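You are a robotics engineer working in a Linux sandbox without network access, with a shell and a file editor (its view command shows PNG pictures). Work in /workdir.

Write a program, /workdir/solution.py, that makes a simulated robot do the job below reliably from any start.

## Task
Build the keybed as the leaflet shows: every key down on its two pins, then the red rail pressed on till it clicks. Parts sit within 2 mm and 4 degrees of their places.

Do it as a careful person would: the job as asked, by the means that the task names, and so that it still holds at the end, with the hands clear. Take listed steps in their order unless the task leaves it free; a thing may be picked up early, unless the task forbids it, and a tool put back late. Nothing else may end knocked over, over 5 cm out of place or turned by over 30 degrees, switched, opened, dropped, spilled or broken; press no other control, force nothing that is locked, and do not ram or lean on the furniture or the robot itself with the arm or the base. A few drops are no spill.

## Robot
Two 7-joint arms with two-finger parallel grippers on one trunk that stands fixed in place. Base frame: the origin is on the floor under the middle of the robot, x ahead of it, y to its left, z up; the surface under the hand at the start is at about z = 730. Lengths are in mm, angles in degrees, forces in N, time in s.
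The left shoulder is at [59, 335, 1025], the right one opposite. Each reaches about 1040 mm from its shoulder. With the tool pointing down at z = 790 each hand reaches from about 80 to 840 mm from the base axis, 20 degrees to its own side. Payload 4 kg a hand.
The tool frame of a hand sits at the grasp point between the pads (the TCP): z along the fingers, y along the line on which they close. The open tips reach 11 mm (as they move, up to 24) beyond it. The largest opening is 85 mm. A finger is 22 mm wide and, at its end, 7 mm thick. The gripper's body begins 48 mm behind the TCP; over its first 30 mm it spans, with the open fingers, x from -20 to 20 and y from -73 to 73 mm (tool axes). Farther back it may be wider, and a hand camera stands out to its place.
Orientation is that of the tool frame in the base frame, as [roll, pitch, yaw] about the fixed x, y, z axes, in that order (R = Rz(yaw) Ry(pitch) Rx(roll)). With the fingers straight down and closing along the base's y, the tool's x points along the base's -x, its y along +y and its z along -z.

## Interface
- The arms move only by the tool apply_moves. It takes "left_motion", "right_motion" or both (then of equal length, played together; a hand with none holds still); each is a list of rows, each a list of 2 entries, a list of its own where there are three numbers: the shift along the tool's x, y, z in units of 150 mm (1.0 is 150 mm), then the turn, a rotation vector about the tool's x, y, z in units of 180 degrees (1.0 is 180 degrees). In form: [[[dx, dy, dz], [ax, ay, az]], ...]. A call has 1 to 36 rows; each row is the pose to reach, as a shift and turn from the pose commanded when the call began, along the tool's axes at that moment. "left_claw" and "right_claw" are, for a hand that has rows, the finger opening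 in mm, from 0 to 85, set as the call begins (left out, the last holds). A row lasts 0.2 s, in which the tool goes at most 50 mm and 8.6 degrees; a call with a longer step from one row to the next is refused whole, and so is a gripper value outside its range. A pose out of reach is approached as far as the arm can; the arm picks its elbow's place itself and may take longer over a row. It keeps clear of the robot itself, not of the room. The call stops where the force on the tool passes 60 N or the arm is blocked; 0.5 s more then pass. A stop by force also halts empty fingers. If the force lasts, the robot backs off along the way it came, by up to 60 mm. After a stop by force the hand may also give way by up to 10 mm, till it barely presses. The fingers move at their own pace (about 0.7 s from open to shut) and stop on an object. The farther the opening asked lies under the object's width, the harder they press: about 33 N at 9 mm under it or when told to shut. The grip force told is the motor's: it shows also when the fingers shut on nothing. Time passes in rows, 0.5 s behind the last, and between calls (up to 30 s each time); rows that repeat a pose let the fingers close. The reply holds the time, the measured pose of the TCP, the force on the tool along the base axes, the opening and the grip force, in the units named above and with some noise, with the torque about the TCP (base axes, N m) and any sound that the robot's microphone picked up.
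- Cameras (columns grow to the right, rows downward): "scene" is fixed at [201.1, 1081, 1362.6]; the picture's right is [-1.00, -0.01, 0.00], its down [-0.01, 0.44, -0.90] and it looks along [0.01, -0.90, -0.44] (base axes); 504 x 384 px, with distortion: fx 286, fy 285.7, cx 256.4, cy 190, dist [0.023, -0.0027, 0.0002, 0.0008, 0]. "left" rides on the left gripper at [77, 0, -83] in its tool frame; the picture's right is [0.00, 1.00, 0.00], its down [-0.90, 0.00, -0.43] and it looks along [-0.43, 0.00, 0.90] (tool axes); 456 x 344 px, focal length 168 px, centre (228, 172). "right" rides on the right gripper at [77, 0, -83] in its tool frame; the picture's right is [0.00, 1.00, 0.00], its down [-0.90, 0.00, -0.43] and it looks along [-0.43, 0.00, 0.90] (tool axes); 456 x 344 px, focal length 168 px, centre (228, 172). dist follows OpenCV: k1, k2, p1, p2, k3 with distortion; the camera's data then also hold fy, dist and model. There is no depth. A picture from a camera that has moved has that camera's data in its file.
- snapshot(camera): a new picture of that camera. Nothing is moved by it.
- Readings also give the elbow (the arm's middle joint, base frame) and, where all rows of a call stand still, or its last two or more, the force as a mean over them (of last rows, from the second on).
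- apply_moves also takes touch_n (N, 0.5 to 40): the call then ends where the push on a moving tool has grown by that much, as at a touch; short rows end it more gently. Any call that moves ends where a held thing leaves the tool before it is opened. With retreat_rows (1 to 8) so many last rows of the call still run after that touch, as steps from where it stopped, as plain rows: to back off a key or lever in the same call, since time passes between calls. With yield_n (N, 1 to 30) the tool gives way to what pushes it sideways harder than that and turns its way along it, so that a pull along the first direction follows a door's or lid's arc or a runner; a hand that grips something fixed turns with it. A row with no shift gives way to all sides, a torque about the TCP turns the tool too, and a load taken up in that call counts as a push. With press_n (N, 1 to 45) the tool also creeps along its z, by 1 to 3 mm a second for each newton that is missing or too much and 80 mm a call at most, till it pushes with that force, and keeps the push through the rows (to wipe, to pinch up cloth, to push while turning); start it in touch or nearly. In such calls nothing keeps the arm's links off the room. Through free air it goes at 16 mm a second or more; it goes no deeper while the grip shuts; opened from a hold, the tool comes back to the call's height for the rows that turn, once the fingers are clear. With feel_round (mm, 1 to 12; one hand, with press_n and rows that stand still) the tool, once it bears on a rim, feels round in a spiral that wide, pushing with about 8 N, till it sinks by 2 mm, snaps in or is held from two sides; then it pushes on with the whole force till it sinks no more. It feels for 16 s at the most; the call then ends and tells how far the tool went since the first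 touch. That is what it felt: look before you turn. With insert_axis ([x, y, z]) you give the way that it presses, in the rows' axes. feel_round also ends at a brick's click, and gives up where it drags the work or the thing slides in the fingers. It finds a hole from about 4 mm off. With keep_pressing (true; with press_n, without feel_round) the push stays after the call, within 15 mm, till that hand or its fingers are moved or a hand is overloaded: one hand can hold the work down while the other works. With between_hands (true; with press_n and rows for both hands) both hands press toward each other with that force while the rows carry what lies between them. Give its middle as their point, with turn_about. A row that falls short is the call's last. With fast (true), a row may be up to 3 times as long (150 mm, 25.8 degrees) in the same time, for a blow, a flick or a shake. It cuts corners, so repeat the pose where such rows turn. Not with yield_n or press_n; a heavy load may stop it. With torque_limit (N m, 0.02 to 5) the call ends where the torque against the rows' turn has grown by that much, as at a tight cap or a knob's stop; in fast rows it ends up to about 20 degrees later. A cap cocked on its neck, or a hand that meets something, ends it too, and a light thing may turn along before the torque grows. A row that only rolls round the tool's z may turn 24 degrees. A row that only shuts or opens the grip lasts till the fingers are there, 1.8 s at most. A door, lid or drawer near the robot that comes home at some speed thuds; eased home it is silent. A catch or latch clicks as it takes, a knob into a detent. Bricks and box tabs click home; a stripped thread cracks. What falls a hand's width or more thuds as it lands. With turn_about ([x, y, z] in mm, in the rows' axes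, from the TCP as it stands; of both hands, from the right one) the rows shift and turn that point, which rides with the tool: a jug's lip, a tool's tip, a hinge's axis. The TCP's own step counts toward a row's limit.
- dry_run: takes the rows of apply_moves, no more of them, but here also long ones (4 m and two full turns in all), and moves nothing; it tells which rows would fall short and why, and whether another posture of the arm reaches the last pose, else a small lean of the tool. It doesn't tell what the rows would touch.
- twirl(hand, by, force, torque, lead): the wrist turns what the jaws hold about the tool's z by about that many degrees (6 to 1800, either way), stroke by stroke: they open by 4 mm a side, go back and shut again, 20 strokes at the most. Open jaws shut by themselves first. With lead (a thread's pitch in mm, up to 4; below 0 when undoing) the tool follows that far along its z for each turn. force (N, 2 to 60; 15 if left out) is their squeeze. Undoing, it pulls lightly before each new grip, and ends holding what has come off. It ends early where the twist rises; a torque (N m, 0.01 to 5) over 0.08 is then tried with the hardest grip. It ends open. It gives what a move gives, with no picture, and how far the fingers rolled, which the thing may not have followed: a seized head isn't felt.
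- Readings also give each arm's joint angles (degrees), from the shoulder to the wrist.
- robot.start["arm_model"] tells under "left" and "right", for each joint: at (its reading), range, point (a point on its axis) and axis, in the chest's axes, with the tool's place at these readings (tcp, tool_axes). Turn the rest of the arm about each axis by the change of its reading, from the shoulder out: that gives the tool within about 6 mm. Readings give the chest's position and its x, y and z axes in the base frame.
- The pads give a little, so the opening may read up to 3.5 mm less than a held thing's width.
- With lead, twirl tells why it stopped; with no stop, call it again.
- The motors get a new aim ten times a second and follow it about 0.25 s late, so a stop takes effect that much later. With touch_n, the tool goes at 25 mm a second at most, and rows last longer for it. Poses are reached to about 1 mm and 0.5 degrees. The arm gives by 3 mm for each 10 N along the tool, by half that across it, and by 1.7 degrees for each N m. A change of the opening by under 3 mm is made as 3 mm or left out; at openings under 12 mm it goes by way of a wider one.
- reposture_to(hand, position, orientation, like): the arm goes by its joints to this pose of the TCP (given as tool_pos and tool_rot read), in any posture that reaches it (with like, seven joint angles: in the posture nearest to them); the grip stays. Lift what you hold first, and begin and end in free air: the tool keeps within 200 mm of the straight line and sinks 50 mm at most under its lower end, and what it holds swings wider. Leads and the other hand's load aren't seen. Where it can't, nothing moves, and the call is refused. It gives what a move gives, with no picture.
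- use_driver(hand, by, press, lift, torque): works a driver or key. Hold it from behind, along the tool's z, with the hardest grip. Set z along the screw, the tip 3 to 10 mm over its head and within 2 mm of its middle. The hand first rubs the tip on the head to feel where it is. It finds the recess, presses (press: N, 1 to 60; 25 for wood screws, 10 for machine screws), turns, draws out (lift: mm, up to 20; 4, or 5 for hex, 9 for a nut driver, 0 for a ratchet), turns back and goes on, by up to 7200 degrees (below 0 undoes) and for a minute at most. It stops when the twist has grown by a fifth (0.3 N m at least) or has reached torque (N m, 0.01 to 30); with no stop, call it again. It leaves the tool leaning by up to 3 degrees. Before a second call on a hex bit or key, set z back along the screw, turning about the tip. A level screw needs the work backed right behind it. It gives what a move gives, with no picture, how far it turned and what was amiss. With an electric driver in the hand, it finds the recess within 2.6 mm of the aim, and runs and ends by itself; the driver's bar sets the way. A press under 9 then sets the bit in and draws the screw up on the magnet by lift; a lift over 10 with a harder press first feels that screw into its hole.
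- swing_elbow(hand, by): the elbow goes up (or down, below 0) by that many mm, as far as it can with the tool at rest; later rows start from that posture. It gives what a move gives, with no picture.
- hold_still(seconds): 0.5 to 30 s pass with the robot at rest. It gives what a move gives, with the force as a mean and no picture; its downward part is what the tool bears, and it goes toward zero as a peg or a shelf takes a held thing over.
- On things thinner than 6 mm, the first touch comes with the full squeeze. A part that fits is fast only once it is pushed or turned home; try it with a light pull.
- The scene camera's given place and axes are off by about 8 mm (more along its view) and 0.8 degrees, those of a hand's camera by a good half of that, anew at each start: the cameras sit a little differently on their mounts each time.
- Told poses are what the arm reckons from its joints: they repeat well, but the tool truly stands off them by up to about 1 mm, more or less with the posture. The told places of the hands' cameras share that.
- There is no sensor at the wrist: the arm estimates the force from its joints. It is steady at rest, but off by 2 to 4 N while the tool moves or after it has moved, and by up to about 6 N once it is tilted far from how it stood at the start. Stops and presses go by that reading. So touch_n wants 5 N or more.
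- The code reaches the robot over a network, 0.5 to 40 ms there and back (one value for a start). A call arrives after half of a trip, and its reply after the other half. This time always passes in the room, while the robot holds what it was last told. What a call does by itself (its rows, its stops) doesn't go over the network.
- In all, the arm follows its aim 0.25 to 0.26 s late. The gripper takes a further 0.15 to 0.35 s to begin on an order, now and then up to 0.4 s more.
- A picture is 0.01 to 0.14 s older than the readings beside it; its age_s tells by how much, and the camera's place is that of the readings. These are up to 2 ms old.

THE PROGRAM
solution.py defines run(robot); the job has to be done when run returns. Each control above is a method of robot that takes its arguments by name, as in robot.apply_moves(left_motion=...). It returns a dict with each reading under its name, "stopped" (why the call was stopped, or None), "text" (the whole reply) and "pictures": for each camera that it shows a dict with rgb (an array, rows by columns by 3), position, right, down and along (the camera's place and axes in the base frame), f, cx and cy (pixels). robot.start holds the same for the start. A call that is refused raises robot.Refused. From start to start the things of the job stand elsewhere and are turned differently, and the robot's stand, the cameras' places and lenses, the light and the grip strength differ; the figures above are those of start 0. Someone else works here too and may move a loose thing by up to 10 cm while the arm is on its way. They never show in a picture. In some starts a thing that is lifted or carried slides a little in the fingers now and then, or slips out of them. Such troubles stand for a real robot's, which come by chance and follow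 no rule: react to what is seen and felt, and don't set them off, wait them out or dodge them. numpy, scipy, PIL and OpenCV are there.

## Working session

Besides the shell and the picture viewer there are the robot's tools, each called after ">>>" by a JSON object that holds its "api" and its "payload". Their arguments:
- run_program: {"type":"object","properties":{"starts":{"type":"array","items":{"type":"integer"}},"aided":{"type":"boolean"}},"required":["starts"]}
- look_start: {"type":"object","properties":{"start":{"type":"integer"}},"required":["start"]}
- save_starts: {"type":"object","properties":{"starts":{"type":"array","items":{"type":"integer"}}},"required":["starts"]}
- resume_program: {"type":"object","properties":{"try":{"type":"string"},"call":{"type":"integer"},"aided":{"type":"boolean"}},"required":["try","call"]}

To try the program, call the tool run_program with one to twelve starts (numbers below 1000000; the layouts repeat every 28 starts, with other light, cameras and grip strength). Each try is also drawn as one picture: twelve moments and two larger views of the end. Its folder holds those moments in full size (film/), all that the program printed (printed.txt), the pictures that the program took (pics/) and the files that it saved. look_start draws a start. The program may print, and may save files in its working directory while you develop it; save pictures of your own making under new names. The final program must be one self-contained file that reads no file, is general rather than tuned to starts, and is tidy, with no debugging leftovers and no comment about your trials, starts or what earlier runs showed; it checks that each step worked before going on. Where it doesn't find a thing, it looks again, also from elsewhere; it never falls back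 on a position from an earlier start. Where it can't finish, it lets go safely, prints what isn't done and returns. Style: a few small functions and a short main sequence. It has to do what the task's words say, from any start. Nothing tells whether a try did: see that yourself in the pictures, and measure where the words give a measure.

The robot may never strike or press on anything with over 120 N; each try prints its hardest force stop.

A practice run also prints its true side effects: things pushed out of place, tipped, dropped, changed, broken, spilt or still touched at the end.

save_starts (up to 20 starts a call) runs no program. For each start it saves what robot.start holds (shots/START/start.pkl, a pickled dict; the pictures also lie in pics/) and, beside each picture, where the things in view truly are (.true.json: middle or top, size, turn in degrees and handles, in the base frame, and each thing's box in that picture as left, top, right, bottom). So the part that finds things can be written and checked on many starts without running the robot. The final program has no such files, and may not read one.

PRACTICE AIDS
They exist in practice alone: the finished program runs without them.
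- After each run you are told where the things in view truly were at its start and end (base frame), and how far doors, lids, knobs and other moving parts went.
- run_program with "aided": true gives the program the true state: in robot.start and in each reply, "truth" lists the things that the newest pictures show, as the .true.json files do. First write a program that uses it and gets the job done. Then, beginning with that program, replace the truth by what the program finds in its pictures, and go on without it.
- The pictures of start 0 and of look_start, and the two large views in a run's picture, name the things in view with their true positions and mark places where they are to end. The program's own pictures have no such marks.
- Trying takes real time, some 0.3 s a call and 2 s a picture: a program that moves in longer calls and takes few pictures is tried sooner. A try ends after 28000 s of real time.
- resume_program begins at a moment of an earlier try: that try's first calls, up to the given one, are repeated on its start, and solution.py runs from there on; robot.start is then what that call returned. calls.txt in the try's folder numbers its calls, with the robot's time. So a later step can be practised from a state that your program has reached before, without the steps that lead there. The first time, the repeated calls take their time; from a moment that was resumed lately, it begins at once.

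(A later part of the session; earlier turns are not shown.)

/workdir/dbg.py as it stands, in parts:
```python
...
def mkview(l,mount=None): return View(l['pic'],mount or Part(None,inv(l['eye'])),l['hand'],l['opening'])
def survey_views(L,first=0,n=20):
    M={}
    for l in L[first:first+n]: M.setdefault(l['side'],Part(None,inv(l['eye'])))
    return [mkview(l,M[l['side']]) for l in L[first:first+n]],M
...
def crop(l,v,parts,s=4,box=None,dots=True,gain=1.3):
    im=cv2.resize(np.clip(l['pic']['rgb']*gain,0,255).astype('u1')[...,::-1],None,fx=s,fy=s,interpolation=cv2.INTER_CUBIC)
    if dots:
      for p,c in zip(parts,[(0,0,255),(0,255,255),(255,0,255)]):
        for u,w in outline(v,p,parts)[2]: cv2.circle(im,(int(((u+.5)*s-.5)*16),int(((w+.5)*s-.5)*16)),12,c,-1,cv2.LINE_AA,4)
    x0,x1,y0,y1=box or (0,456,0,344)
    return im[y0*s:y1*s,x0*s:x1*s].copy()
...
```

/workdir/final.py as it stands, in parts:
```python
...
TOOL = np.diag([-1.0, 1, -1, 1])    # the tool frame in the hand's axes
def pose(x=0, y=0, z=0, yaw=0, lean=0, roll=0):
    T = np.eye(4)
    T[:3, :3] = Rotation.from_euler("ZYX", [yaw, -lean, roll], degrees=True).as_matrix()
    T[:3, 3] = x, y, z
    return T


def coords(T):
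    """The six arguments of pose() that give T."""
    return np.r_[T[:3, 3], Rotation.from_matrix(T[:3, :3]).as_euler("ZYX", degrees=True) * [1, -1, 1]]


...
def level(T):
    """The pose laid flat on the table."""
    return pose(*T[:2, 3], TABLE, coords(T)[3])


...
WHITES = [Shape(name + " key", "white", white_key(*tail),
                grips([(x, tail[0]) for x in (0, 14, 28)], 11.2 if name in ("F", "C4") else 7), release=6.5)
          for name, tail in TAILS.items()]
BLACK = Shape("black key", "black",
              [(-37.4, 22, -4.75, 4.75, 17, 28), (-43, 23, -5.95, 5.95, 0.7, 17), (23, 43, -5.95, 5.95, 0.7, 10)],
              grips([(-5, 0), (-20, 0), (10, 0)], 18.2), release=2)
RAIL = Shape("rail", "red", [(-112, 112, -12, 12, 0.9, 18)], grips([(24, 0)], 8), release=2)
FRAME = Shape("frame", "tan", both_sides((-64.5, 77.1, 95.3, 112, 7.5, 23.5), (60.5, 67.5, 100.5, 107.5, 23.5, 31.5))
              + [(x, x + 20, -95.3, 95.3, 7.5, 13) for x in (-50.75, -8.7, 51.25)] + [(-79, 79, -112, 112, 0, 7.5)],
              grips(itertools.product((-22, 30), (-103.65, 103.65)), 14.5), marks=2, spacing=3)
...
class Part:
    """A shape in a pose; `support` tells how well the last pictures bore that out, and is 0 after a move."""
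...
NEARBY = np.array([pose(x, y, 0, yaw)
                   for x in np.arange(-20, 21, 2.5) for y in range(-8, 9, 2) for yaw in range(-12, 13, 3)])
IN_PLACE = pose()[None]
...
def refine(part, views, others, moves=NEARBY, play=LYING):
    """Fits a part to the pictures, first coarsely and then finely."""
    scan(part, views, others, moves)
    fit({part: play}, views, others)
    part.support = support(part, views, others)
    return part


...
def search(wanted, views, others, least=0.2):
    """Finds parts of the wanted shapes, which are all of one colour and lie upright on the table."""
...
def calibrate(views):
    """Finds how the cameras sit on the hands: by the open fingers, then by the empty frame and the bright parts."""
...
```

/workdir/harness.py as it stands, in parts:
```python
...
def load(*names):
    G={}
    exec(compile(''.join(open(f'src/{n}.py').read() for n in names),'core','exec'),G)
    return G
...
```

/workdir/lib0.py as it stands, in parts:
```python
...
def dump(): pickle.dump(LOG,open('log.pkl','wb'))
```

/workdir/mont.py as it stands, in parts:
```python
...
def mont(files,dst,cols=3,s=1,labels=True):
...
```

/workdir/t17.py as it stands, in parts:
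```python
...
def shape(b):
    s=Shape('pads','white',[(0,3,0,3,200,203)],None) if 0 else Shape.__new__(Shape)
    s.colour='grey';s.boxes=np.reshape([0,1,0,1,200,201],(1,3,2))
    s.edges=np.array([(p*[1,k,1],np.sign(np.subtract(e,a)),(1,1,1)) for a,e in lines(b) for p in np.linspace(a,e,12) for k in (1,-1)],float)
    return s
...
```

```bash
cd /workdir && cat > rp.py <<'E'
from dbg import *
import json
from PIL import Image
def cam_of(j):
    T=pose();T[:3,:3]=Rotation.from_matrix(np.transpose([j['right'],j['down'],j['along']])).as_matrix();T[:3,3]=j['position'];return T
EYE=pose();EYE[:3,:3]=Rotation.from_matrix(np.transpose([[0,1,0],[-0.9026,0,-0.4305],[-0.4305,0,0.9026]])).as_matrix();EYE[:3,3]=77,0,-83
EYE=TOOL@EYE
def pics_of(run):
    out=[]
    for f in sorted(glob.glob(f'runs/{run}/pics/*.png'),key=lambda f:int(os.path.basename(f).split('_')[0])):
        b=os.path.basename(f)[:-4]
        if b.startswith('000'): continue
        j=json.load(open(f[:-4]+'.json'));j['rgb']=np.array(Image.open(f).convert('RGB'))
        out.append(dict(name=b,side=b.split('_')[1],pic=j,hand=cam_of(j)@inv(EYE),eye=EYE,opening=85))
    return out
def first_survey(L):
    V,M=survey_views(L)
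    calibrate(V)
    fr=search([FRAME],V,[])[0];lo=[]
    for w in ([RAIL],WHITES,[BLACK]*5): lo+=search(w,V,[fr]+lo,0.3)
    return V,M,fr,lo
if __name__=='__main__':
    L=pics_of(sys.argv[1]);V,M,fr,lo=first_survey(L)
    print(coords(L[0]['hand']).round(1))
    for k,m in M.items(): print(k,coords(m.pose@EYE).round(2))
    for p in [fr]+lo: print(p.shape.name,coords(p.pose)[[0,1,3]].round(1),round(p.support,2))
    mont([crop(l,v,[],1,gain=1) for l,v in zip(L[:20:2],V[::2])],'v/a.png',3)
E
python rp.py 033_start431
```

```text
[ 5.633e+02  3.856e+02  8.996e+02  1.030e+01 -1.190e+01  2.000e-01]
left [-2.81  0.24  3.76  0.36 -0.1   0.01]
right [ 6.5  -4.2  -2.88 -0.74  0.26 -0.32]
frame [710.3  -4.6  -2.8] 0.63
rail [ 677.3 -310.1  153.5] 0.51
D key [641.4 237.4 101.1] 0.68
C4 key [506.5  65.2 158.6] 0.65
A key [486.7 176.9  18.5] 0.65
B key [ 539.  -101.9  -12.8] 0.56
F key [ 486.3 -272.8    6.1] 0.55
C3 key [490.5 -47.4  -0.9] 0.55
E key [ 486.5 -168.7    0.7] 0.51
G key [ 509.3 -212.    -3. ] 0.54
black key [858.  252.2  12.4] 0.58
black key [719.9 169.6  32.9] 0.55
black key [504.5 235.9 177.6] 0.54
black key [514.8 311.9  78.1] 0.54
black key [ 659.2 -183.5   40.1] 0.43
```

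```bash
cd /workdir && cat > t41.py <<'E'
from rp import *
L=pics_of('033_start431');V,M,fr,lo=first_survey(L)
pickle.dump(({k:m.pose for k,m in M.items()},fr.pose,[(p.shape.name,p.pose) for p in lo]),open('s431.pkl','wb'))
W=[p for p in lo if p.shape in WHITES]
for a in (0,21,42):
    VV=[mkview(l,M[l['side']]) for l in L[a:a+20]]
    print(L[a]['name'],[s.name[:2] for s in WHITES])
    for p in W:
        print(p.shape.name[:2],np.round([refine(Part(k,p.pose),VV,[fr],IN_PLACE).support for k in WHITES],3))
E
python t41.py
```

```text
011_left ['C3', 'D ', 'E ', 'F ', 'G ', 'A ', 'B ', 'C4']
D  [0.487 0.693 0.496 0.48  0.64  0.648 0.487 0.395]
C4 [0.492 0.375 0.485 0.492 0.409 0.406 0.485 0.657]
A  [0.34  0.592 0.534 0.351 0.529 0.661 0.527 0.396]
B  [0.333 0.399 0.58  0.331 0.342 0.46  0.564 0.462]
F  [0.569 0.333 0.266 0.549 0.434 0.297 0.266 0.391]
C3 [0.549 0.38  0.259 0.515 0.433 0.302 0.267 0.407]
E  [0.283 0.397 0.515 0.285 0.305 0.438 0.463 0.412]
G  [0.461 0.521 0.29  0.438 0.537 0.436 0.298 0.353]
080_left ['C3', 'D ', 'E ', 'F ', 'G ', 'A ', 'B ', 'C4']
D  [0.49  0.67  0.485 0.487 0.634 0.63  0.475 0.441]
C4 [0.508 0.392 0.507 0.51  0.424 0.425 0.506 0.665]
A  [0.324 0.57  0.502 0.337 0.497 0.641 0.493 0.38 ]
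B  [0.302 0.398 0.582 0.305 0.325 0.459 0.556 0.439]
F  [0.594 0.396 0.293 0.565 0.45  0.311 0.296 0.422]
C3 [0.556 0.383 0.284 0.533 0.44  0.3   0.284 0.408]
E  [0.286 0.409 0.534 0.281 0.27  0.455 0.506 0.458]
G  [0.468 0.514 0.337 0.445 0.538 0.437 0.311 0.359]
142_left ['C3', 'D ', 'E ', 'F ', 'G ', 'A ', 'B ', 'C4']
D  [0.481 0.691 0.486 0.473 0.642 0.638 0.478 0.419]
C4 [0.506 0.376 0.483 0.507 0.419 0.405 0.482 0.646]
A  [0.359 0.591 0.544 0.374 0.528 0.654 0.537 0.42 ]
B  [0.336 0.362 0.579 0.339 0.349 0.46  0.559 0.45 ]
F  [0.55  0.285 0.268 0.524 0.425 0.294 0.271 0.389]
C3 [0.546 0.389 0.252 0.522 0.449 0.293 0.268 0.399]
E  [0.267 0.384 0.489 0.278 0.276 0.419 0.458 0.392]
G  [0.438 0.504 0.272 0.421 0.519 0.419 0.285 0.338]
```

View /workdir/v/a.png

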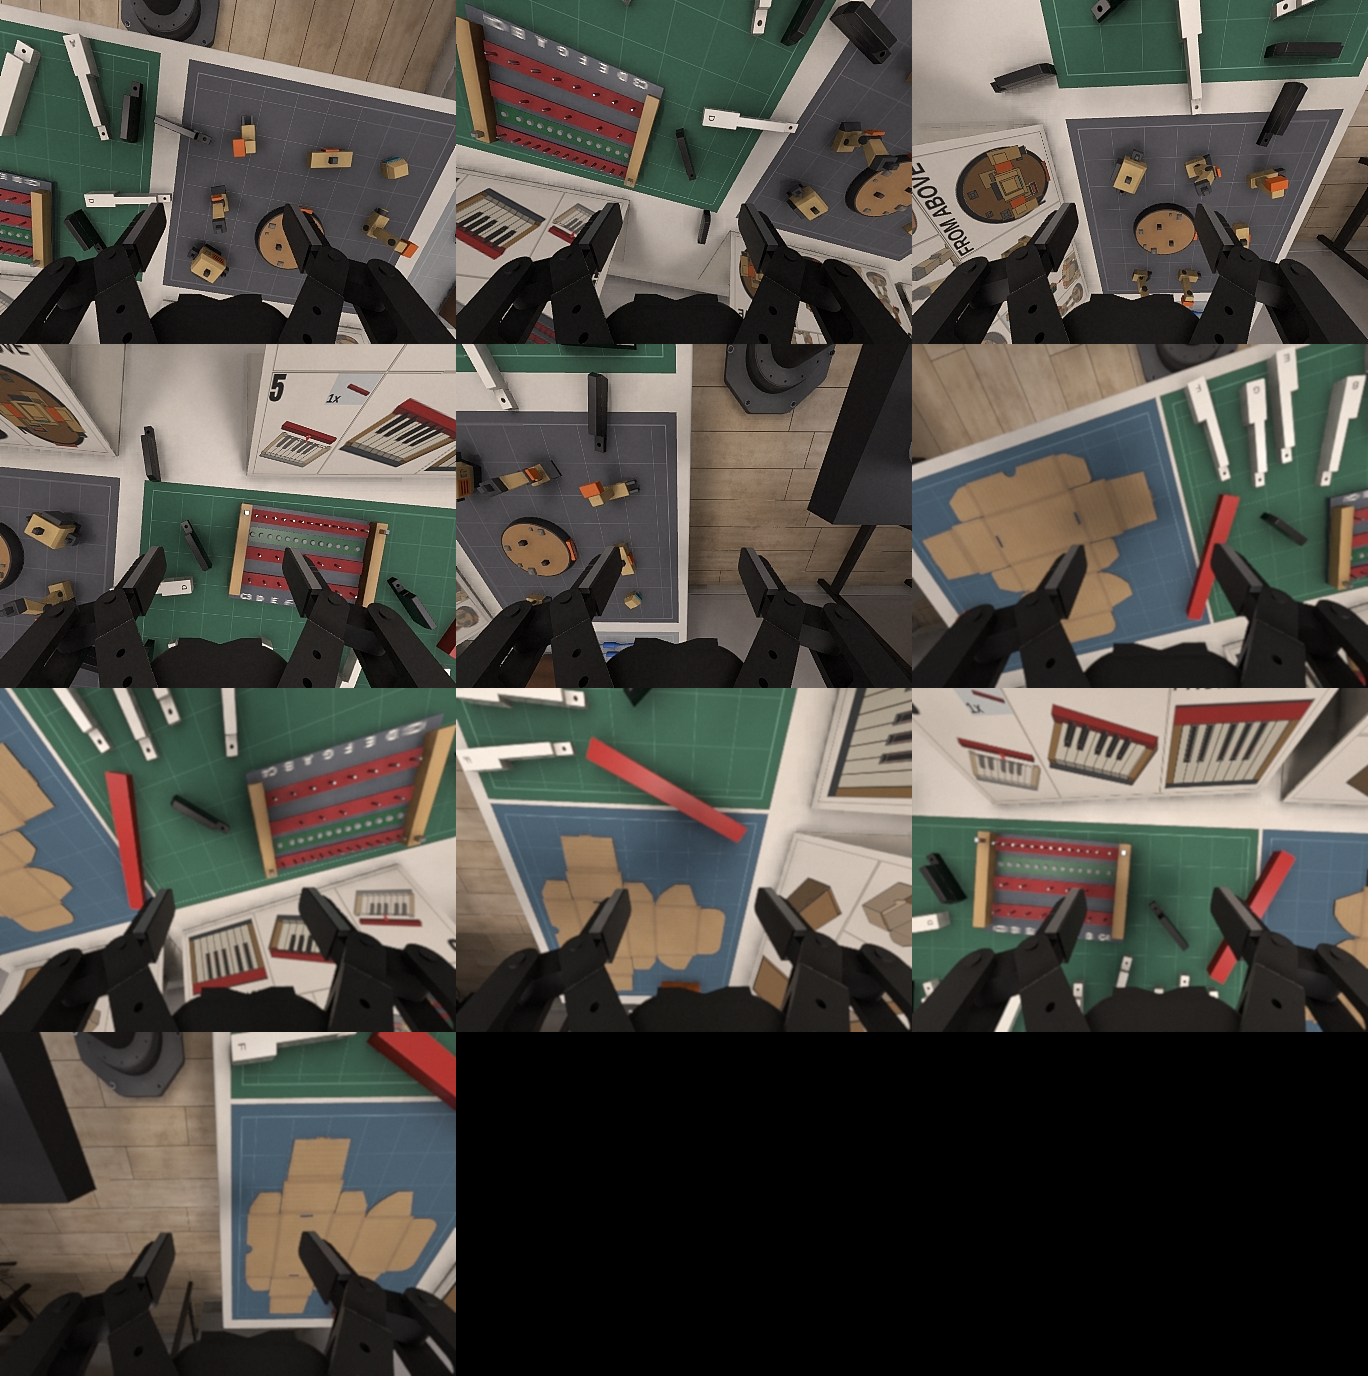

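```bash
cd /workdir && cat > t42.py <<'E'
import re,glob,numpy as np
for f in sorted(glob.glob('runs/02[45]_*/log.txt')+glob.glob('runs/032*/log.txt')):
    out=[];cur=None
    for l in open(f):
        m=re.match(r'\[(\d+)\] take (\w+) (.*) at (\[.*\]) grip (\[.*\])',l)
        if m: cur=m.group(2)[0]+m.group(3)[:2].strip();n=0
        m=re.search(r"follow (\w+) .*_claw': 0.0\}.* open (\S+)",l)
        if m and cur:
            if cur[1:] not in('ra',): out.append(f'{cur}:{m.group(2)}')
            cur=None
    print(f.split('/')[1][9:],*out[:12])
E
python t42.py | head -40; grep -n "take" -A9 runs/032_start334/log.txt | head -24 | cut -c1-200
```

```text
106 rC4:21.9 lbl:11.1 rfr:16.8 lC3:12.9 rD:12.9 rE:12.9 rF:12.0 rG:12.0 rA:12.0 rB:12.0 rC4:21.9 rbl:11.7
136 lC4:22.0 lF:12.0 lfr:16.7 rC3:12.7 lD:12.7 lE:12.7 lF:12.0 lG:12.0 lA:12.0 rB:12.0 rC4:22.0 lbl:11.2
59 rfr:16.8 lC3:12.9 lD:12.9 lE:12.9 lF:11.9 rG:11.9 lA:11.9 rB:11.9 rC4:22.0 lbl:11.2 lbl:11.2 rbl:11.2
67 lfr:16.8 lC3:12.7 lD:12.7 lE:12.7 lF:12.0 lG:12.0 rA:12.0 rB:12.0 rC4:22.0 lbl:11.2 lbl:11.2 lbl:11.2
76 rfr:16.8 lC3:12.9 rD:12.9 rE:12.9 rF:12.1 rG:12.1 lA:12.1 rB:12.1 rC4:21.8 lbl:11.7 lbl:11.3 rbl:11.3
82 lC3:12.8 rD:12.8 rE:12.8 rF:11.9 rG:11.9 rA:11.9 rB:11.9 rC4:22.0 lbl:11.3 rbl:11.3 rbl:11.3 lbl:11.3
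90 rC3:12.9 rD:12.9 rE:12.9 rF:12.0 rG:12.0 lA:12.0 rB:12.0 rC4:22.1 rbl:11.2 rbl:11.2 rbl:11.2 lbl:11.2
97 lC3:12.8 rD:12.8 rE:12.8 rF:12.0 rG:12.0 rA:12.0 rB:12.0 rC4:22.0 lbl:11.6 rbl:11.2 lbl:11.6 rbl:11.6
101 rC3:12.8 rD:12.8 rE:12.8 lF:12.0 rG:12.0 rA:12.0 rB:12.0 rC4:22.0 rbl:11.2 rbl:11.2 rbl:11.2 rbl:0.0
102 lfr:16.8 lC3:12.8 lD:12.8 lE:0.0 lE:12.8 rF:12.0 lG:12.0 rA:12.0 rB:12.5 rB:12.0 lC4:22.1 lbl:11.2
107 lC3:12.9 rD:12.9 lE:12.9 rF:12.1 rG:12.1 rA:12.1 rB:12.1 rC4:21.8 lbl:11.3 lbl:11.3 rbl:11.3 lbl:11.3
109 lC3:12.9 rD:12.9 rE:12.9 rF:0.0 rF:12.0 rG:12.0 rA:12.0 rB:12.0 rC4:21.9 lbl:11.1 rbl:11.1 lbl:11.1
111 rB:12.0 rG:12.0 rbl:11.2 rfr:16.8 rC3:12.9 rC3:12.9 rD:12.9 rE:12.9 rF:12.0 rG:12.0 rA:12.0 rB:12.0
84 lC3:12.9 lD:12.9 lE:12.9 lF:11.9 lG:11.9 rA:11.9 rB:11.9 rC4:0.0 rC4:22.4 lbl:11.2 lbl:11.2 rbl:11.2
88 lC3:12.7 lD:12.7 lE:12.7 lF:12.0 rG:12.0 rA:12.0 rB:12.0 rC4:22.0 lbl:11.2 lbl:11.2 rbl:11.2 rbl:11.2
93 rB:12.0 rfr:17.2 rC3:12.7 rD:12.7 rE:12.7 rF:12.0 rG:12.0 rA:12.0 rB:12.0 lC4:0.0 lC4:22.1 rC4:22.1
94 rC3:12.7 rD:12.7 rE:12.7 rF:12.0 rG:12.0 rA:12.0 rB:12.0 rC4:22.0 rbl:11.2 rbl:11.2 rbl:11.2 rbl:11.2
96 rC3:12.8 rD:12.8 rE:12.8 rF:11.9 rG:11.9 rA:11.9 rB:11.9 rC4:22.0 rbl:11.3 rbl:11.6 rbl:11.6 lbl:11.6
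98 lC3:12.8 rD:12.8 rE:12.8 rF:12.0 rG:12.0 lA:12.0 lB:12.0 lC4:22.0 lbl:11.6 lbl:11.6 rbl:11.2 lbl:11.2
99 rC3:12.9 lD:12.9 rD:12.9 rE:12.9 rF:12.2 rG:12.2 lA:12.2 rB:12.2 rC4:22.0 rbl:11.0 lbl:11.0 lbl:11.0
308 lC3:13.0 lD:13.0 lE:13.0 lF:11.9 lG:11.9 rA:11.9 rB:11.9 rC4:22.0 lbl:11.2 lbl:11.2 rbl:11.2 rbl:11.2
310 rC3:12.7 rD:12.7 rE:12.7 rF:11.9 rG:11.9 rA:11.9 rB:11.9 rC4:21.9 rbl:11.1 rbl:11.1 rbl:11.1 lbl:11.1
311 rfr:16.8 lC3:12.7 rD:12.7 lE:12.7 lF:12.0 rG:12.0 lA:12.0 rB:12.0 rC4:22.0 lbl:11.2 lbl:11.2 lbl:11.2
312 lC3:12.7 lD:12.7 lE:12.7 lF:12.0 rG:12.0 rA:12.0 rB:12.0 rC4:22.1 lbl:11.2 lbl:11.2 rbl:11.2 rbl:11.2
317 rB:12.1 rfr:16.8 rC3:12.9 rD:12.9 rE:12.9 rF:12.1 rG:12.1 rA:12.1 rB:12.1 lC4:21.8 rC4:21.8 rbl:11.3
318 rC3:12.8 rD:12.8 rE:12.8 rF:12.1 rG:12.1 rA:12.1 rB:12.1 rC4:22.0 rbl:11.2 rbl:11.2 rbl:11.2 lbl:11.2
320 rC3:12.8 rD:12.8 rE:12.8 rF:12.0 rG:12.0 rA:12.0 rB:12.0 rC4:22.0 rbl:11.2 rbl:11.2 rbl:11.6 lbl:11.2
322 lC3:12.8 rD:12.8 rE:12.8 rF:12.1 rG:12.1 lA:12.1 lB:12.1 lC4:22.0 lbl:11.7 rbl:11.2 rbl:11.2 lbl:11.7
329 lC3:12.8 lD:12.8 lE:12.8 rF:11.9 rG:11.9 rA:11.9 rB:11.9 rC4:22.0 lbl:11.3 lbl:11.3 lbl:11.3 rbl:11.3
330 rC4:22.0 lbl:11.2 rfr:16.8 lC3:12.9 rD:12.9 rE:12.9 rF:11.9 rG:11.9 rA:11.9 rB:11.9 rC4:22.0 rbl:11.2
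332 lC4:22.0 lF:12.0 lfr:16.8 rC3:12.7 lD:12.7 lE:12.7 lF:12.0 lG:12.0 lA:12.0 rB:12.0 rC4:22.0 lbl:11.2
334 lC3:12.7 rD:12.7 rE:12.7 rF:11.9 rG:11.9 rA:11.9 rB:11.9 rC4:21.9 lbl:11.1 rbl:11.1 rbl:11.1 rbl:11.1
30:[50] take left C3 key at [435.3, -105.5, 730.1, 7.2, 0.0, 0.0] grip [-4.2, 4.7, 32.6, 0.0, 10.0, 0.0]
31-[51]   follow right [330.0, -480.0, 980.0, -90.0, -0.0, 0.0] {} err [0.0, -1.0, -1.0, -0.1, -0.0, -0.0] stop  F [1.2, -2.5, -0.6] open 85.3 
32-[53]   follow left [330.6, 480.6, 980.4, 90.0, 0.3, 0.0] {'left_claw': 45.0} err [-0.0, 0.1, -0.1, -0.0, -0.5, -0.1] stop  F [2.5, 0.5, -1.5] open 45.1 
33-[55]   follow left [430.6, -101.3, 807.8, 7.2, 10.0, 0.0] {} err [-0.3, -1.7, 2.8, -0.1, 0.1, -0.2] stop  F [2.2, -0.9, -0.3] open 45.1 [32.3, 53.2, -40.7, 83.6, 50.1, 57.9, 84.2]
34-[56]   refine view 20 C3 key moved [0.4, -0.0, -0.0, -0.1, 0.0, 0.0] at [435.7, -105.4, 730.0, 7.1, 0.0, 0.0] support 0.77
35-[57]   follow left [430.3, -102.2, 809.1, 7.1, 10.1, -0.1] {'left_claw': 22.9} err [-0.0, -0.8, 1.5, -0.0, 0.0, -0.1] stop  F [2.4, -0.9, -0.4] open 23.2 
36-[58]   follow left [430.9, -101.3, 790.6, 7.1, 10.0, 0.0] {} err [0.2, -0.2, 1.1, 0.0, 0.1, -0.2] stop  F [1.1, -1.1, -1.9] open 23.2 
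37-[59]   follow left [430.9, -101.3, 762.6, 7.1, 10.0, 0.0] {'touch_n': 8} err [-1.1, -0.2, 0.5, 0.0, -0.0, -0.2] stop  F [2.1, -1.6, -0.5] open 23.2 
38-[60]   follow left [430.9, -101.3, 762.6, 7.1, 10.0, 0.0] {'left_claw': 0.0} err [-1.0, -0.3, 0.6, 0.0, 0.1, -0.2] stop  F [2.2, -1.7, -0.4] open 12.7 
39-[62]   follow left [679.7, 24.8, 811.1, -1.9, 10.1, 0.0] {} err [-0.6, -0.8, 0.0, 0.1, -0.2, 0.0] stop  F [1.1, 1.6, -0.5] open 12.7 
--
54:[72] take right D key at [494.6, 58.5, 729.9, -3.4, 0.0, 0.0] grip [-4.2, 0.0, 32.6, 0.0, 10.0, 0.0]
55-[73]   follow left [330.0, 480.0, 980.0, 90.0, -0.0, 0.0] {} err [-0.4, 0.6, -1.4, 0.1, -0.0, 0.1] stop  F [1.1, -0.2, -0.1] open 0.0 
56-[75]   follow right [330.0, -479.9, 979.9, -90.2, -0.0, 0.0] {'right_claw': 45.0} err [-0.1, -0.2, -0.1, 0.1, -0.0, -0.0] stop  F [-0.5, -3.2, -2.0] open 45.1 
57-[76]   follow right [490.5, 58.8, 807.5, -3.4, 10.0, 0.0] {} err [-1.0, 0.2, -0.1, -0.1, 0.2, -0.0] stop  F [0.5, -0.7, -0.7] open 45.1 
58-[77]   refine view 22 D key moved [0.0, -0.1, -0.0, 0.2, 0.0, -0.0] at [494.6, 58.4, 730.0, -3.2, 0.0, -0.0] support 0.8
59-[78]   follow right [490.0, 58.9, 807.4, -3.5, 10.1, 0.0] {'right_claw': 22.9} err [-0.5, -0.0, 0.2, -0.0, 0.1, -0.0] stop  F [0.4, -0.7, -0.8] open 23.2 
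60-[79]   follow right [490.5, 58.6, 790.6, -3.2, 10.0, -0.0] {} err [0.2, 0.2, 0.2, 0.1, -0.2, -0.1] stop  F [3.0, -1.7, -1.1] open 23.2 
61-[80]   follow right [490.5, 58.6, 762.6, -3.2, 10.0, -0.0] {'touch_n': 8} err [-0.3, 0.8, -0.2, 0.1, -0.2, -0.1] stop  F [2.3, -1.8, -0.5] open 23.2 
62-[81]   follow right [490.5, 58.6, 762.6, -3.2, 10.0, -0.0] {'right_claw': 0.0} err [0.1, 0.5, 0.5, 0.0, 0.2, 0.0] stop  F [2.6, -2.1, 0.3] open 12.7 
63-[82]   follow right [680.4, -3.7, 811.2, -2.0, 10.2, -0.0] {} err [-0.3, 0.3, 0.6, -0.1, 0.1, 0.2] stop  F [0.3, -4.1, -0.7] open 12.7 
--
78:[92] take right E key at [715.0, -253.3, 729.9, 179.4, 0.0, 0.0] grip [11.9, -4.7, 32.0, 0.0, 5.0, 0.0]
79-[93]   follow right [679.7, -4.3, 816.9, -1.7, 10.2, -0.0] {'right_claw': 45.0} err [0.0, -0.0, 0.0, 0.0, -0.0, 0.0] stop  F [1.3, 0.2, -2.4] open 45.1 
```

```bash
cd /workdir && cat > t43.py <<'E'
from rp import *
L=pics_of('033_start431');Mp,fp,lo=pickle.load(open('s431.pkl','rb'));M={k:Part(None,p) for k,p in Mp.items()}
for i,l in enumerate(L[:100]):
    if coords(l['hand'])[2]<880: print(i,l['name'],coords(l['hand']).round(1))
ims=[]
for i in (20,41,62,63):
    l=L[i];l['opening']=45;v=mkview(l,M[l['side']]);f=Part(FRAME,fp)
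    if i==63: f.pose=pose(684,9,730,-10)
    r=refine(Part(FRAME,f.pose),[v],[],IN_PLACE);print(i,coords(r.pose).round(1),round(r.support,2))
    ims.append(crop(l,v,[r],2,(60,400,0,300),gain=1.1))
mont(ims,'v/a.png',2)
E
python t43.py; awk '$1>=425 && $1<=470' runs/033_start431/calls.txt | tr '\n' ';'
```

```text
20 070_left [ 6.908e+02  9.950e+01  8.140e+02 -2.800e+00  4.900e+00  3.000e-01]
41 132_right [ 700.2 -114.   813.4   -2.6   10.    -0. ]
62 191_right [ 7.013e+02 -1.291e+02  8.143e+02  1.778e+02 -5.200e+00  1.000e-01]
63 203_right [ 6.376e+02 -8.420e+01  8.171e+02  1.793e+02 -4.800e+00 -6.000e-01]
64 210_left [ 4.774e+02 -2.690e+02  8.117e+02 -1.739e+02 -2.030e+01 -1.000e-01]
65 217_left [ 6.935e+02  9.510e+01  8.102e+02  1.698e+02 -1.960e+01 -1.000e-01]
66 230_left [ 6.420e+02  2.327e+02  8.083e+02 -7.890e+01 -1.000e+01 -1.000e-01]
67 238_left [ 6.932e+02  6.490e+01  8.105e+02  1.700e+02 -1.020e+01 -3.000e-01]
68 251_left [ 5.081e+02 -1.724e+02  8.092e+02 -1.798e+02 -1.510e+01 -3.000e-01]
69 259_left [713.2  32.4 811.1 170.  -15.2  -0. ]
70 273_left [ 4.86e+02 -4.23e+01  8.12e+02 -1.30e+00  1.01e+01  3.00e-01]
71 279_left [684.4  24.1 814.9  -9.8   9.8   0. ]
72 292_left [ 5.046e+02 -2.108e+02  8.083e+02 -2.700e+00  1.490e+01  3.000e-01]
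73 299_left [ 6.795e+02 -2.400e+00  8.118e+02 -9.900e+00  1.490e+01  1.000e-01]
74 316_right [ 4.831e+02  1.737e+02  8.068e+02  1.840e+01  1.010e+01 -1.000e-01]
75 323_right [ 6.760e+02 -3.030e+01  8.088e+02 -1.000e+01  9.900e+00  3.000e-01]
76 336_right [ 5.344e+02 -1.065e+02  8.050e+02 -1.280e+01  5.100e+00  1.000e-01]
77 342_right [ 6.747e+02 -5.520e+01  8.096e+02 -1.020e+01  5.300e+00  5.000e-01]
78 356_right [5.075e+02 6.410e+01 8.093e+02 1.585e+02 5.000e+00 2.000e-01]
79 363_right [ 6.713e+02 -7.300e+01  8.133e+02 -1.020e+01  5.100e+00  2.000e-01]
20 [710.9  -6.2 730.7  -2.5  -0.    0. ] 0.31
41 [710.8  -7.1 730.7  -2.6  -0.    0. ] 0.22
62 [710.7  -5.8 730.7  -2.4  -0.    0. ] 0.24
63 [682.5   8.4 730.   -9.9  -0.    0. ] 0.68
425 827.6 s snapshot;426 830.7 s apply_moves;427 830.8 s snapshot;428 864.3 s apply_moves;429 865.9 s reposture_to;430 866.9 s apply_moves;431 870.4 s apply_moves;432 870.4 s snapshot;433 873.1 s apply_moves;434 873.2 s snapshot;435 875.3 s apply_moves;436 875.3 s snapshot;437 878.7 s apply_moves;438 878.7 s snapshot;439 881.6 s apply_moves;440 881.6 s snapshot;441 885.6 s apply_moves;442 885.6 s snapshot;443 888.3 s apply_moves;444 888.3 s snapshot;445 891.3 s apply_moves;446 891.3 s snapshot;447 895.2 s apply_moves;448 895.2 s snapshot;449 898.2 s apply_moves;450 898.2 s snapshot;451 899.1 s apply_moves;452 902.7 s apply_moves;453 904.2 s reposture_to;454 907.8 s apply_moves;455 907.8 s snapshot;456 910.3 s apply_moves;457 910.4 s snapshot;458 912.3 s apply_moves;459 912.3 s snapshot;460 915.4 s apply_moves;461 915.4 s snapshot;462 918.4 s apply_moves;463 918.4 s snapshot;464 922.3 s apply_moves;465 922.4 s snapshot;466 925.1 s apply_moves;467 925.1 s snapshot;468 928.0 s apply_moves;469 928.1 s snapshot;470 932.0 s apply_moves;
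```

View /workdir/v/a.png

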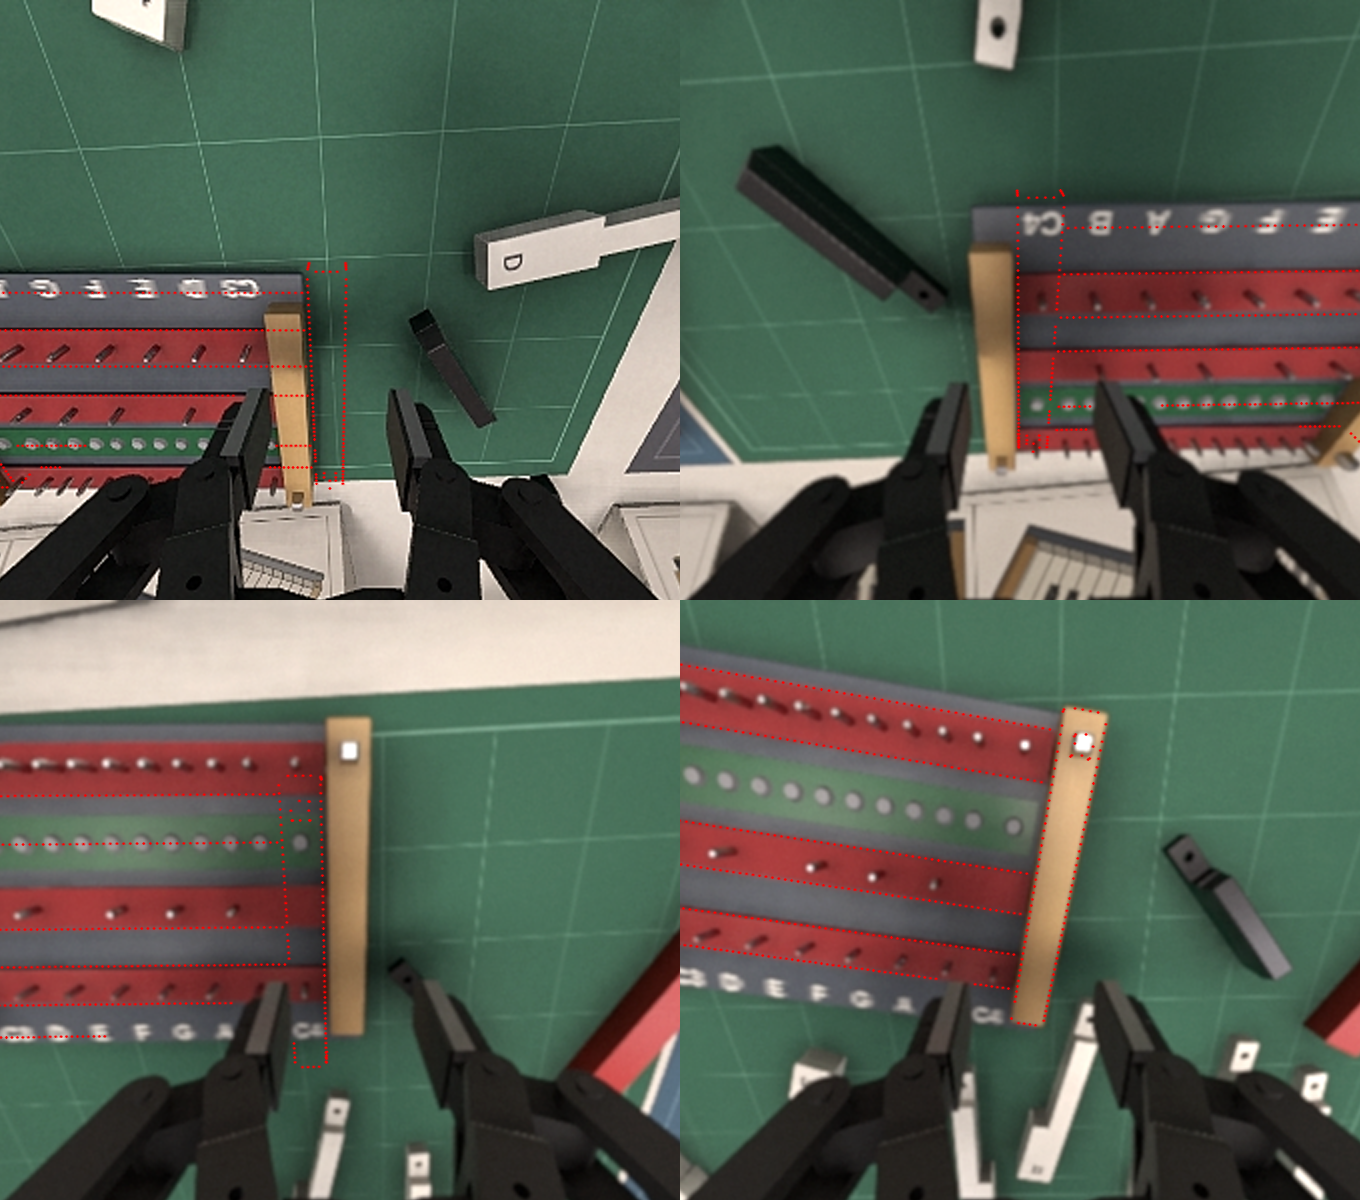

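```bash
cd /workdir && cat > t44.py <<'E'
from rp import *
L=pics_of('033_start431');Mp,fp,lo=pickle.load(open('s431.pkl','rb'));M={k:Part(None,p) for k,p in Mp.items()}
l=L[20];l['opening']=45;v=mkview(l,M['left'])
r=refine(Part(FRAME,level(fp)),[v],[],NEARBY);print('sight',coords(r.pose).round(1),r.support)
V=[mkview(l,M[l['side']]) for l in L[21:41]]
r=refine(r,V,[]);print('survey refine',coords(r.pose).round(1),r.support)
s=search([FRAME],V,[])[0];print('search',coords(s.pose).round(1),s.support)
t=refine(Part(FRAME,s.pose),[v],[],IN_PLACE);print('true in closeup',coords(t.pose).round(1),t.support)
l=L[41];l['opening']=45;v=mkview(l,M['right'])
for mv in (IN_PLACE,NEARBY):
    q=refine(Part(FRAME,level(r.pose)),[v],[],mv);print('sight2',coords(q.pose).round(1),q.support)
ims=[]
for i in [78,79]+[k for k in range(80,100) if norm(L[k]['hand'][:2,3]-[680,-100])<120][:4]:
    l=L[i];print(i,l['name'],coords(l['hand']).round());ims.append(crop(l,None,[],2,(60,400,0,260),dots=False,gain=1.1))
mont(ims,'v/a.png',2)
E
python t44.py; python - <<'E'
L=[l.split() for l in open('/workdir/runs/033_start431/calls.txt')]
print([ (l[0],l[1],l[3][:4]) for l in L if 300<=int(l[0])<=392 ][35:])
E
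```

```text
sight [709.5 -10.6 730.   -2.5   0.   -0. ] 0.430071344422464
survey refine [730.9 -10.2 730.3  -2.6  -0.   -0. ] 0.4191166121500365
search [730.1 -27.2 730.7  -2.5  -0.   -0. ] 0.6213236790969757
true in closeup [730.  -27.5 730.7  -2.5  -0.   -0. ] 0.8039762602943976
sight2 [731.2 -10.  730.   -2.6   0.    0. ] 0.4418304187220645
sight2 [731.2 -10.  730.   -2.6   0.    0. ] 0.4418304187220645
78 356_right [507.  64. 809. 158.   5.   0.]
79 363_right [671. -73. 813. -10.   5.   0.]
92 403_right [ 705. -143.  898.  -14.    6.   -0.]
93 405_right [684. -98. 900. -90.  -2.   0.]
96 411_right [ 742. -126.  898.  178.  -25.   -0.]
[('335', '651.0', 'appl'), ('336', '651.0', 'snap'), ('337', '654.1', 'appl'), ('338', '654.1', 'snap'), ('339', '656.9', 'appl'), ('340', '656.9', 'snap'), ('341', '660.6', 'appl'), ('342', '660.6', 'snap'), ('343', '663.4', 'appl'), ('344', '663.4', 'snap'), ('345', '666.3', 'appl'), ('346', '666.3', 'snap'), ('347', '670.3', 'appl'), ('348', '670.3', 'snap'), ('349', '673.0', 'appl'), ('350', '673.0', 'snap'), ('351', '674.8', 'appl'), ('352', '678.1', 'appl'), ('353', '679.7', 'repo'), ('354', '683.0', 'appl'), ('355', '683.0', 'snap'), ('356', '685.8', 'appl'), ('357', '685.8', 'snap'), ('358', '688.0', 'appl'), ('359', '688.0', 'snap'), ('360', '691.3', 'appl'), ('361', '691.3', 'snap'), ('362', '694.0', 'appl'), ('363', '694.1', 'snap'), ('364', '697.8', 'appl'), ('365', '697.8', 'snap'), ('366', '700.6', 'appl'), ('367', '700.6', 'snap'), ('368', '703.5', 'appl'), ('369', '703.5', 'snap'), ('370', '707.3', 'appl'), ('371', '707.3', 'snap'), ('372', '710.2', 'appl'), ('373', '710.2', 'snap'), ('374', '741.8', 'appl'), ('375', '745.5', 'appl'), ('376', '746.8', 'appl'), ('377', '747.8', 'appl'), ('378', '749.9', 'appl'), ('379',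 '751.2', 'appl'), ('380', '752.9', 'appl'), ('381', '754.5', 'appl'), ('382', '759.0', 'appl'), ('383', '759.9', 'repo'), ('384', '760.9', 'appl'), ('385', '764.2', 'appl'), ('386', '764.2', 'snap'), ('387', '767.2', 'appl'), ('388', '767.2', 'snap'), ('389', '769.3', 'appl'), ('390', '769.3', 'snap'), ('391', '772.9', 'appl'), ('392', '772.9', 'snap')]
```

View /workdir/v/a.png

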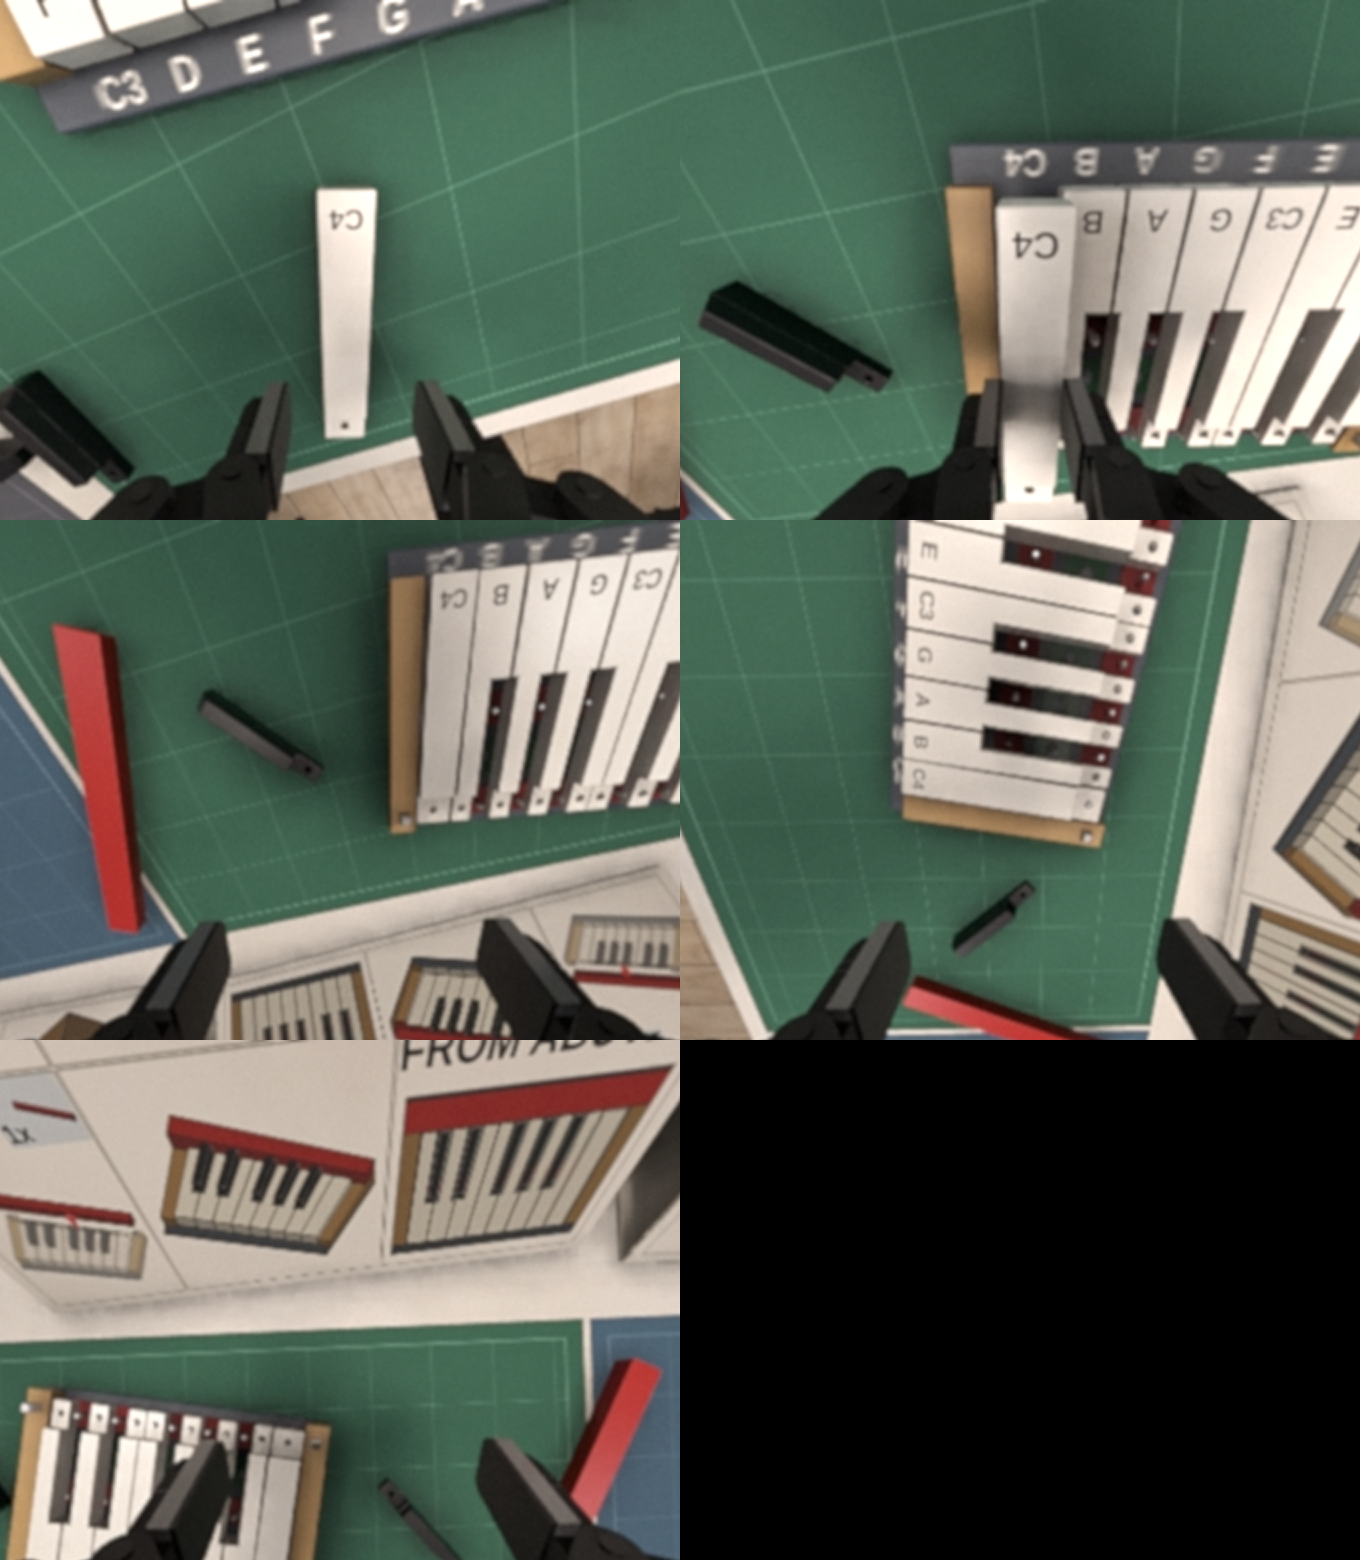

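```bash
cd /workdir && python - <<'E'
L=[l.split() for l in open('/workdir/runs/033_start431/calls.txt')]
t=0
for l in L:
    if 285<=int(l[0])<=334: print(l[0],l[1],l[3][:4],round(float(l[1])-t,1),end=' | ')
    t=float(l[1])
E
echo; grep -h "install C4" -A22 runs/032_start334/log.txt | cut -c1-190 | tail -14; python - <<'E'
import re,glob,numpy as np
rows=[]
for f in sorted(glob.glob('/workdir/runs/0[12]*/log.txt')+glob.glob('/workdir/runs/03*/log.txt')):
    cur=None;prev=None
    for l in open(f):
        m=re.match(r'\[\d+\] install (.*)',l)
        if m: cur=m.group(1)
        if 'set_on [' in l and cur in('C4 key',): rows.append((f.split('/')[3],re.search(r'set_on (\[.*\] \w+)',l).group(1),re.search(r'open (\S+)',prev).group(1)))
        prev=l
for r in rows[-45:]: print(*r)
E
```

```text
285 555.6 appl 1.3 | 286 558.3 appl 2.7 | 287 559.6 appl 1.3 | 288 561.2 appl 1.6 | 289 562.5 appl 1.3 | 290 563.8 appl 1.3 | 291 567.7 appl 3.9 | 292 569.4 appl 1.7 | 293 571.1 appl 1.7 | 294 573.8 appl 2.7 | 295 573.8 snap 0.0 | 296 575.2 appl 1.4 | 297 576.1 appl 0.9 | 298 578.2 appl 2.1 | 299 579.6 appl 1.4 | 300 583.5 appl 3.9 | 301 583.5 snap 0.0 | 302 585.5 appl 2.0 | 303 586.8 appl 1.3 | 304 589.5 appl 2.7 | 305 590.9 appl 1.4 | 306 592.4 appl 1.5 | 307 593.7 appl 1.3 | 308 595.0 appl 1.3 | 309 599.0 appl 4.0 | 310 600.8 appl 1.8 | 311 602.4 appl 1.6 | 312 607.3 appl 4.9 | 313 610.0 appl 2.7 | 314 610.1 snap 0.1 | 315 611.5 appl 1.4 | 316 612.4 appl 0.9 | 317 614.7 appl 2.3 | 318 616.0 appl 1.3 | 319 621.1 appl 5.1 | 320 624.2 appl 3.1 | 321 624.3 snap 0.1 | 322 626.3 appl 2.0 | 323 627.6 appl 1.3 | 324 629.2 appl 1.6 | 325 632.4 appl 3.2 | 326 633.8 appl 1.4 | 327 635.3 appl 1.5 | 328 639.8 appl 4.5 | 329 640.6 repo 0.8 | 330 642.5 appl 1.9 | 331 646.1 appl 3.6 | 332 646.1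 snap 0.0 | 333 648.8 appl 2.7 | 334 648.8 snap 0.0 | 
[195]   follow right [678.8, -144.4, 813.3, -2.0, -0.0, -0.0] {} err [0.1, 0.6, -0.2, 0.1, -0.2, 0.0] stop  F [2.2, -0.7, -2.3] open 21.9 
[196]   refine view 35 frame moved [-0.5, -0.2, -0.1, -0.2, -0.0, -0.0] at [678.1, -62.4, 729.9, -2.2, -0.0, -0.0] support 0.51
[196]   refine view 35 frame moved [-0.5, -0.2, -0.1, -0.2, -0.0, -0.0] at [678.1, -62.4, 729.9, -2.2, -0.0, -0.0] support 0.51
[197]   follow right [677.9, -144.6, 804.4, -2.2, -0.0, -0.0] {'touch_n': 8} err [0.7, -0.1, 0.1, -0.2, -0.2, 0.0] stop  F [0.9, -1.9, -1.1] open 21.9 
[198]   follow right [677.9, -144.6, 799.4, -2.2, -0.0, -0.0] {'touch_n': 8} err [0.1, -0.1, 0.1, -0.2, -0.1, 0.0] stop  F [1.1, -0.2, -1.7] open 21.9 
[199]   follow right [677.9, -144.6, 784.9, -2.2, -0.0, -0.0] {'touch_n': 6} err [-0.1, 0.3, -0.4, 0.2, 0.1, 0.0] stop  F [2.1, -2.5, -2.4] open 21.9 
[199] set_on [-0.1, 0.4, 6.1, 0.2, 0.1, 0.0] False
[200]   follow right [677.9, -144.6, 784.9, -2.2, -0.0, -0.0] {'right_claw': 26.9} err [-0.1, 0.3, -0.5, 0.2, 0.1, 0.0] stop  F [1.6, -2.4, -2.3] open 27.3 
[201]   follow right [677.9, -144.6, 812.9, -2.2, -0.0, -0.0] {} err [-0.6, 0.0, 0.1, 0.2, 0.1, 0.0] stop  F [1.5, -2.6, -1.4] open 27.3 
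[202]   follow right [677.3, -144.6, 813.0, -2.0, 0.1, 0.0] {'right_claw': 0.0} err [-0.0, 0.0, 0.0, -0.0, -0.0, 0.0] stop  F [1.5, -2.3, -1.4] open 0.0 
[203]   follow right [678.1, -144.7, 804.1, -2.2, -0.0, -0.0] {} err [0.2, 0.6, -0.3, 0.2, 0.1, 0.0] stop  F [0.5, -1.0, -0.3] open 0.0 
[204]   follow right [678.1, -144.7, 777.1, -2.2, -0.0, -0.0] {'touch_n': 6} err [0.1, -0.0, 6.4, -0.3, 0.1, 0.0] stop row 18 (right hand): the force on the tool change F [1.1, -2.0, 0.5] op
[205]   follow right [678.1, -144.6, 815.7, -2.2, 0.0, -0.0] {} err [0.2, -0.1, -0.5, -0.3, 0.1, 0.0] stop  F [2.1, -3.0, -2.4] open 0.0 
[205] press 6 N height -0.6 0sTraceback (most recent call last):
  File "<stdin>", line 8, in <module>
AttributeError: 'NoneType' object has no attribute 'group'
```

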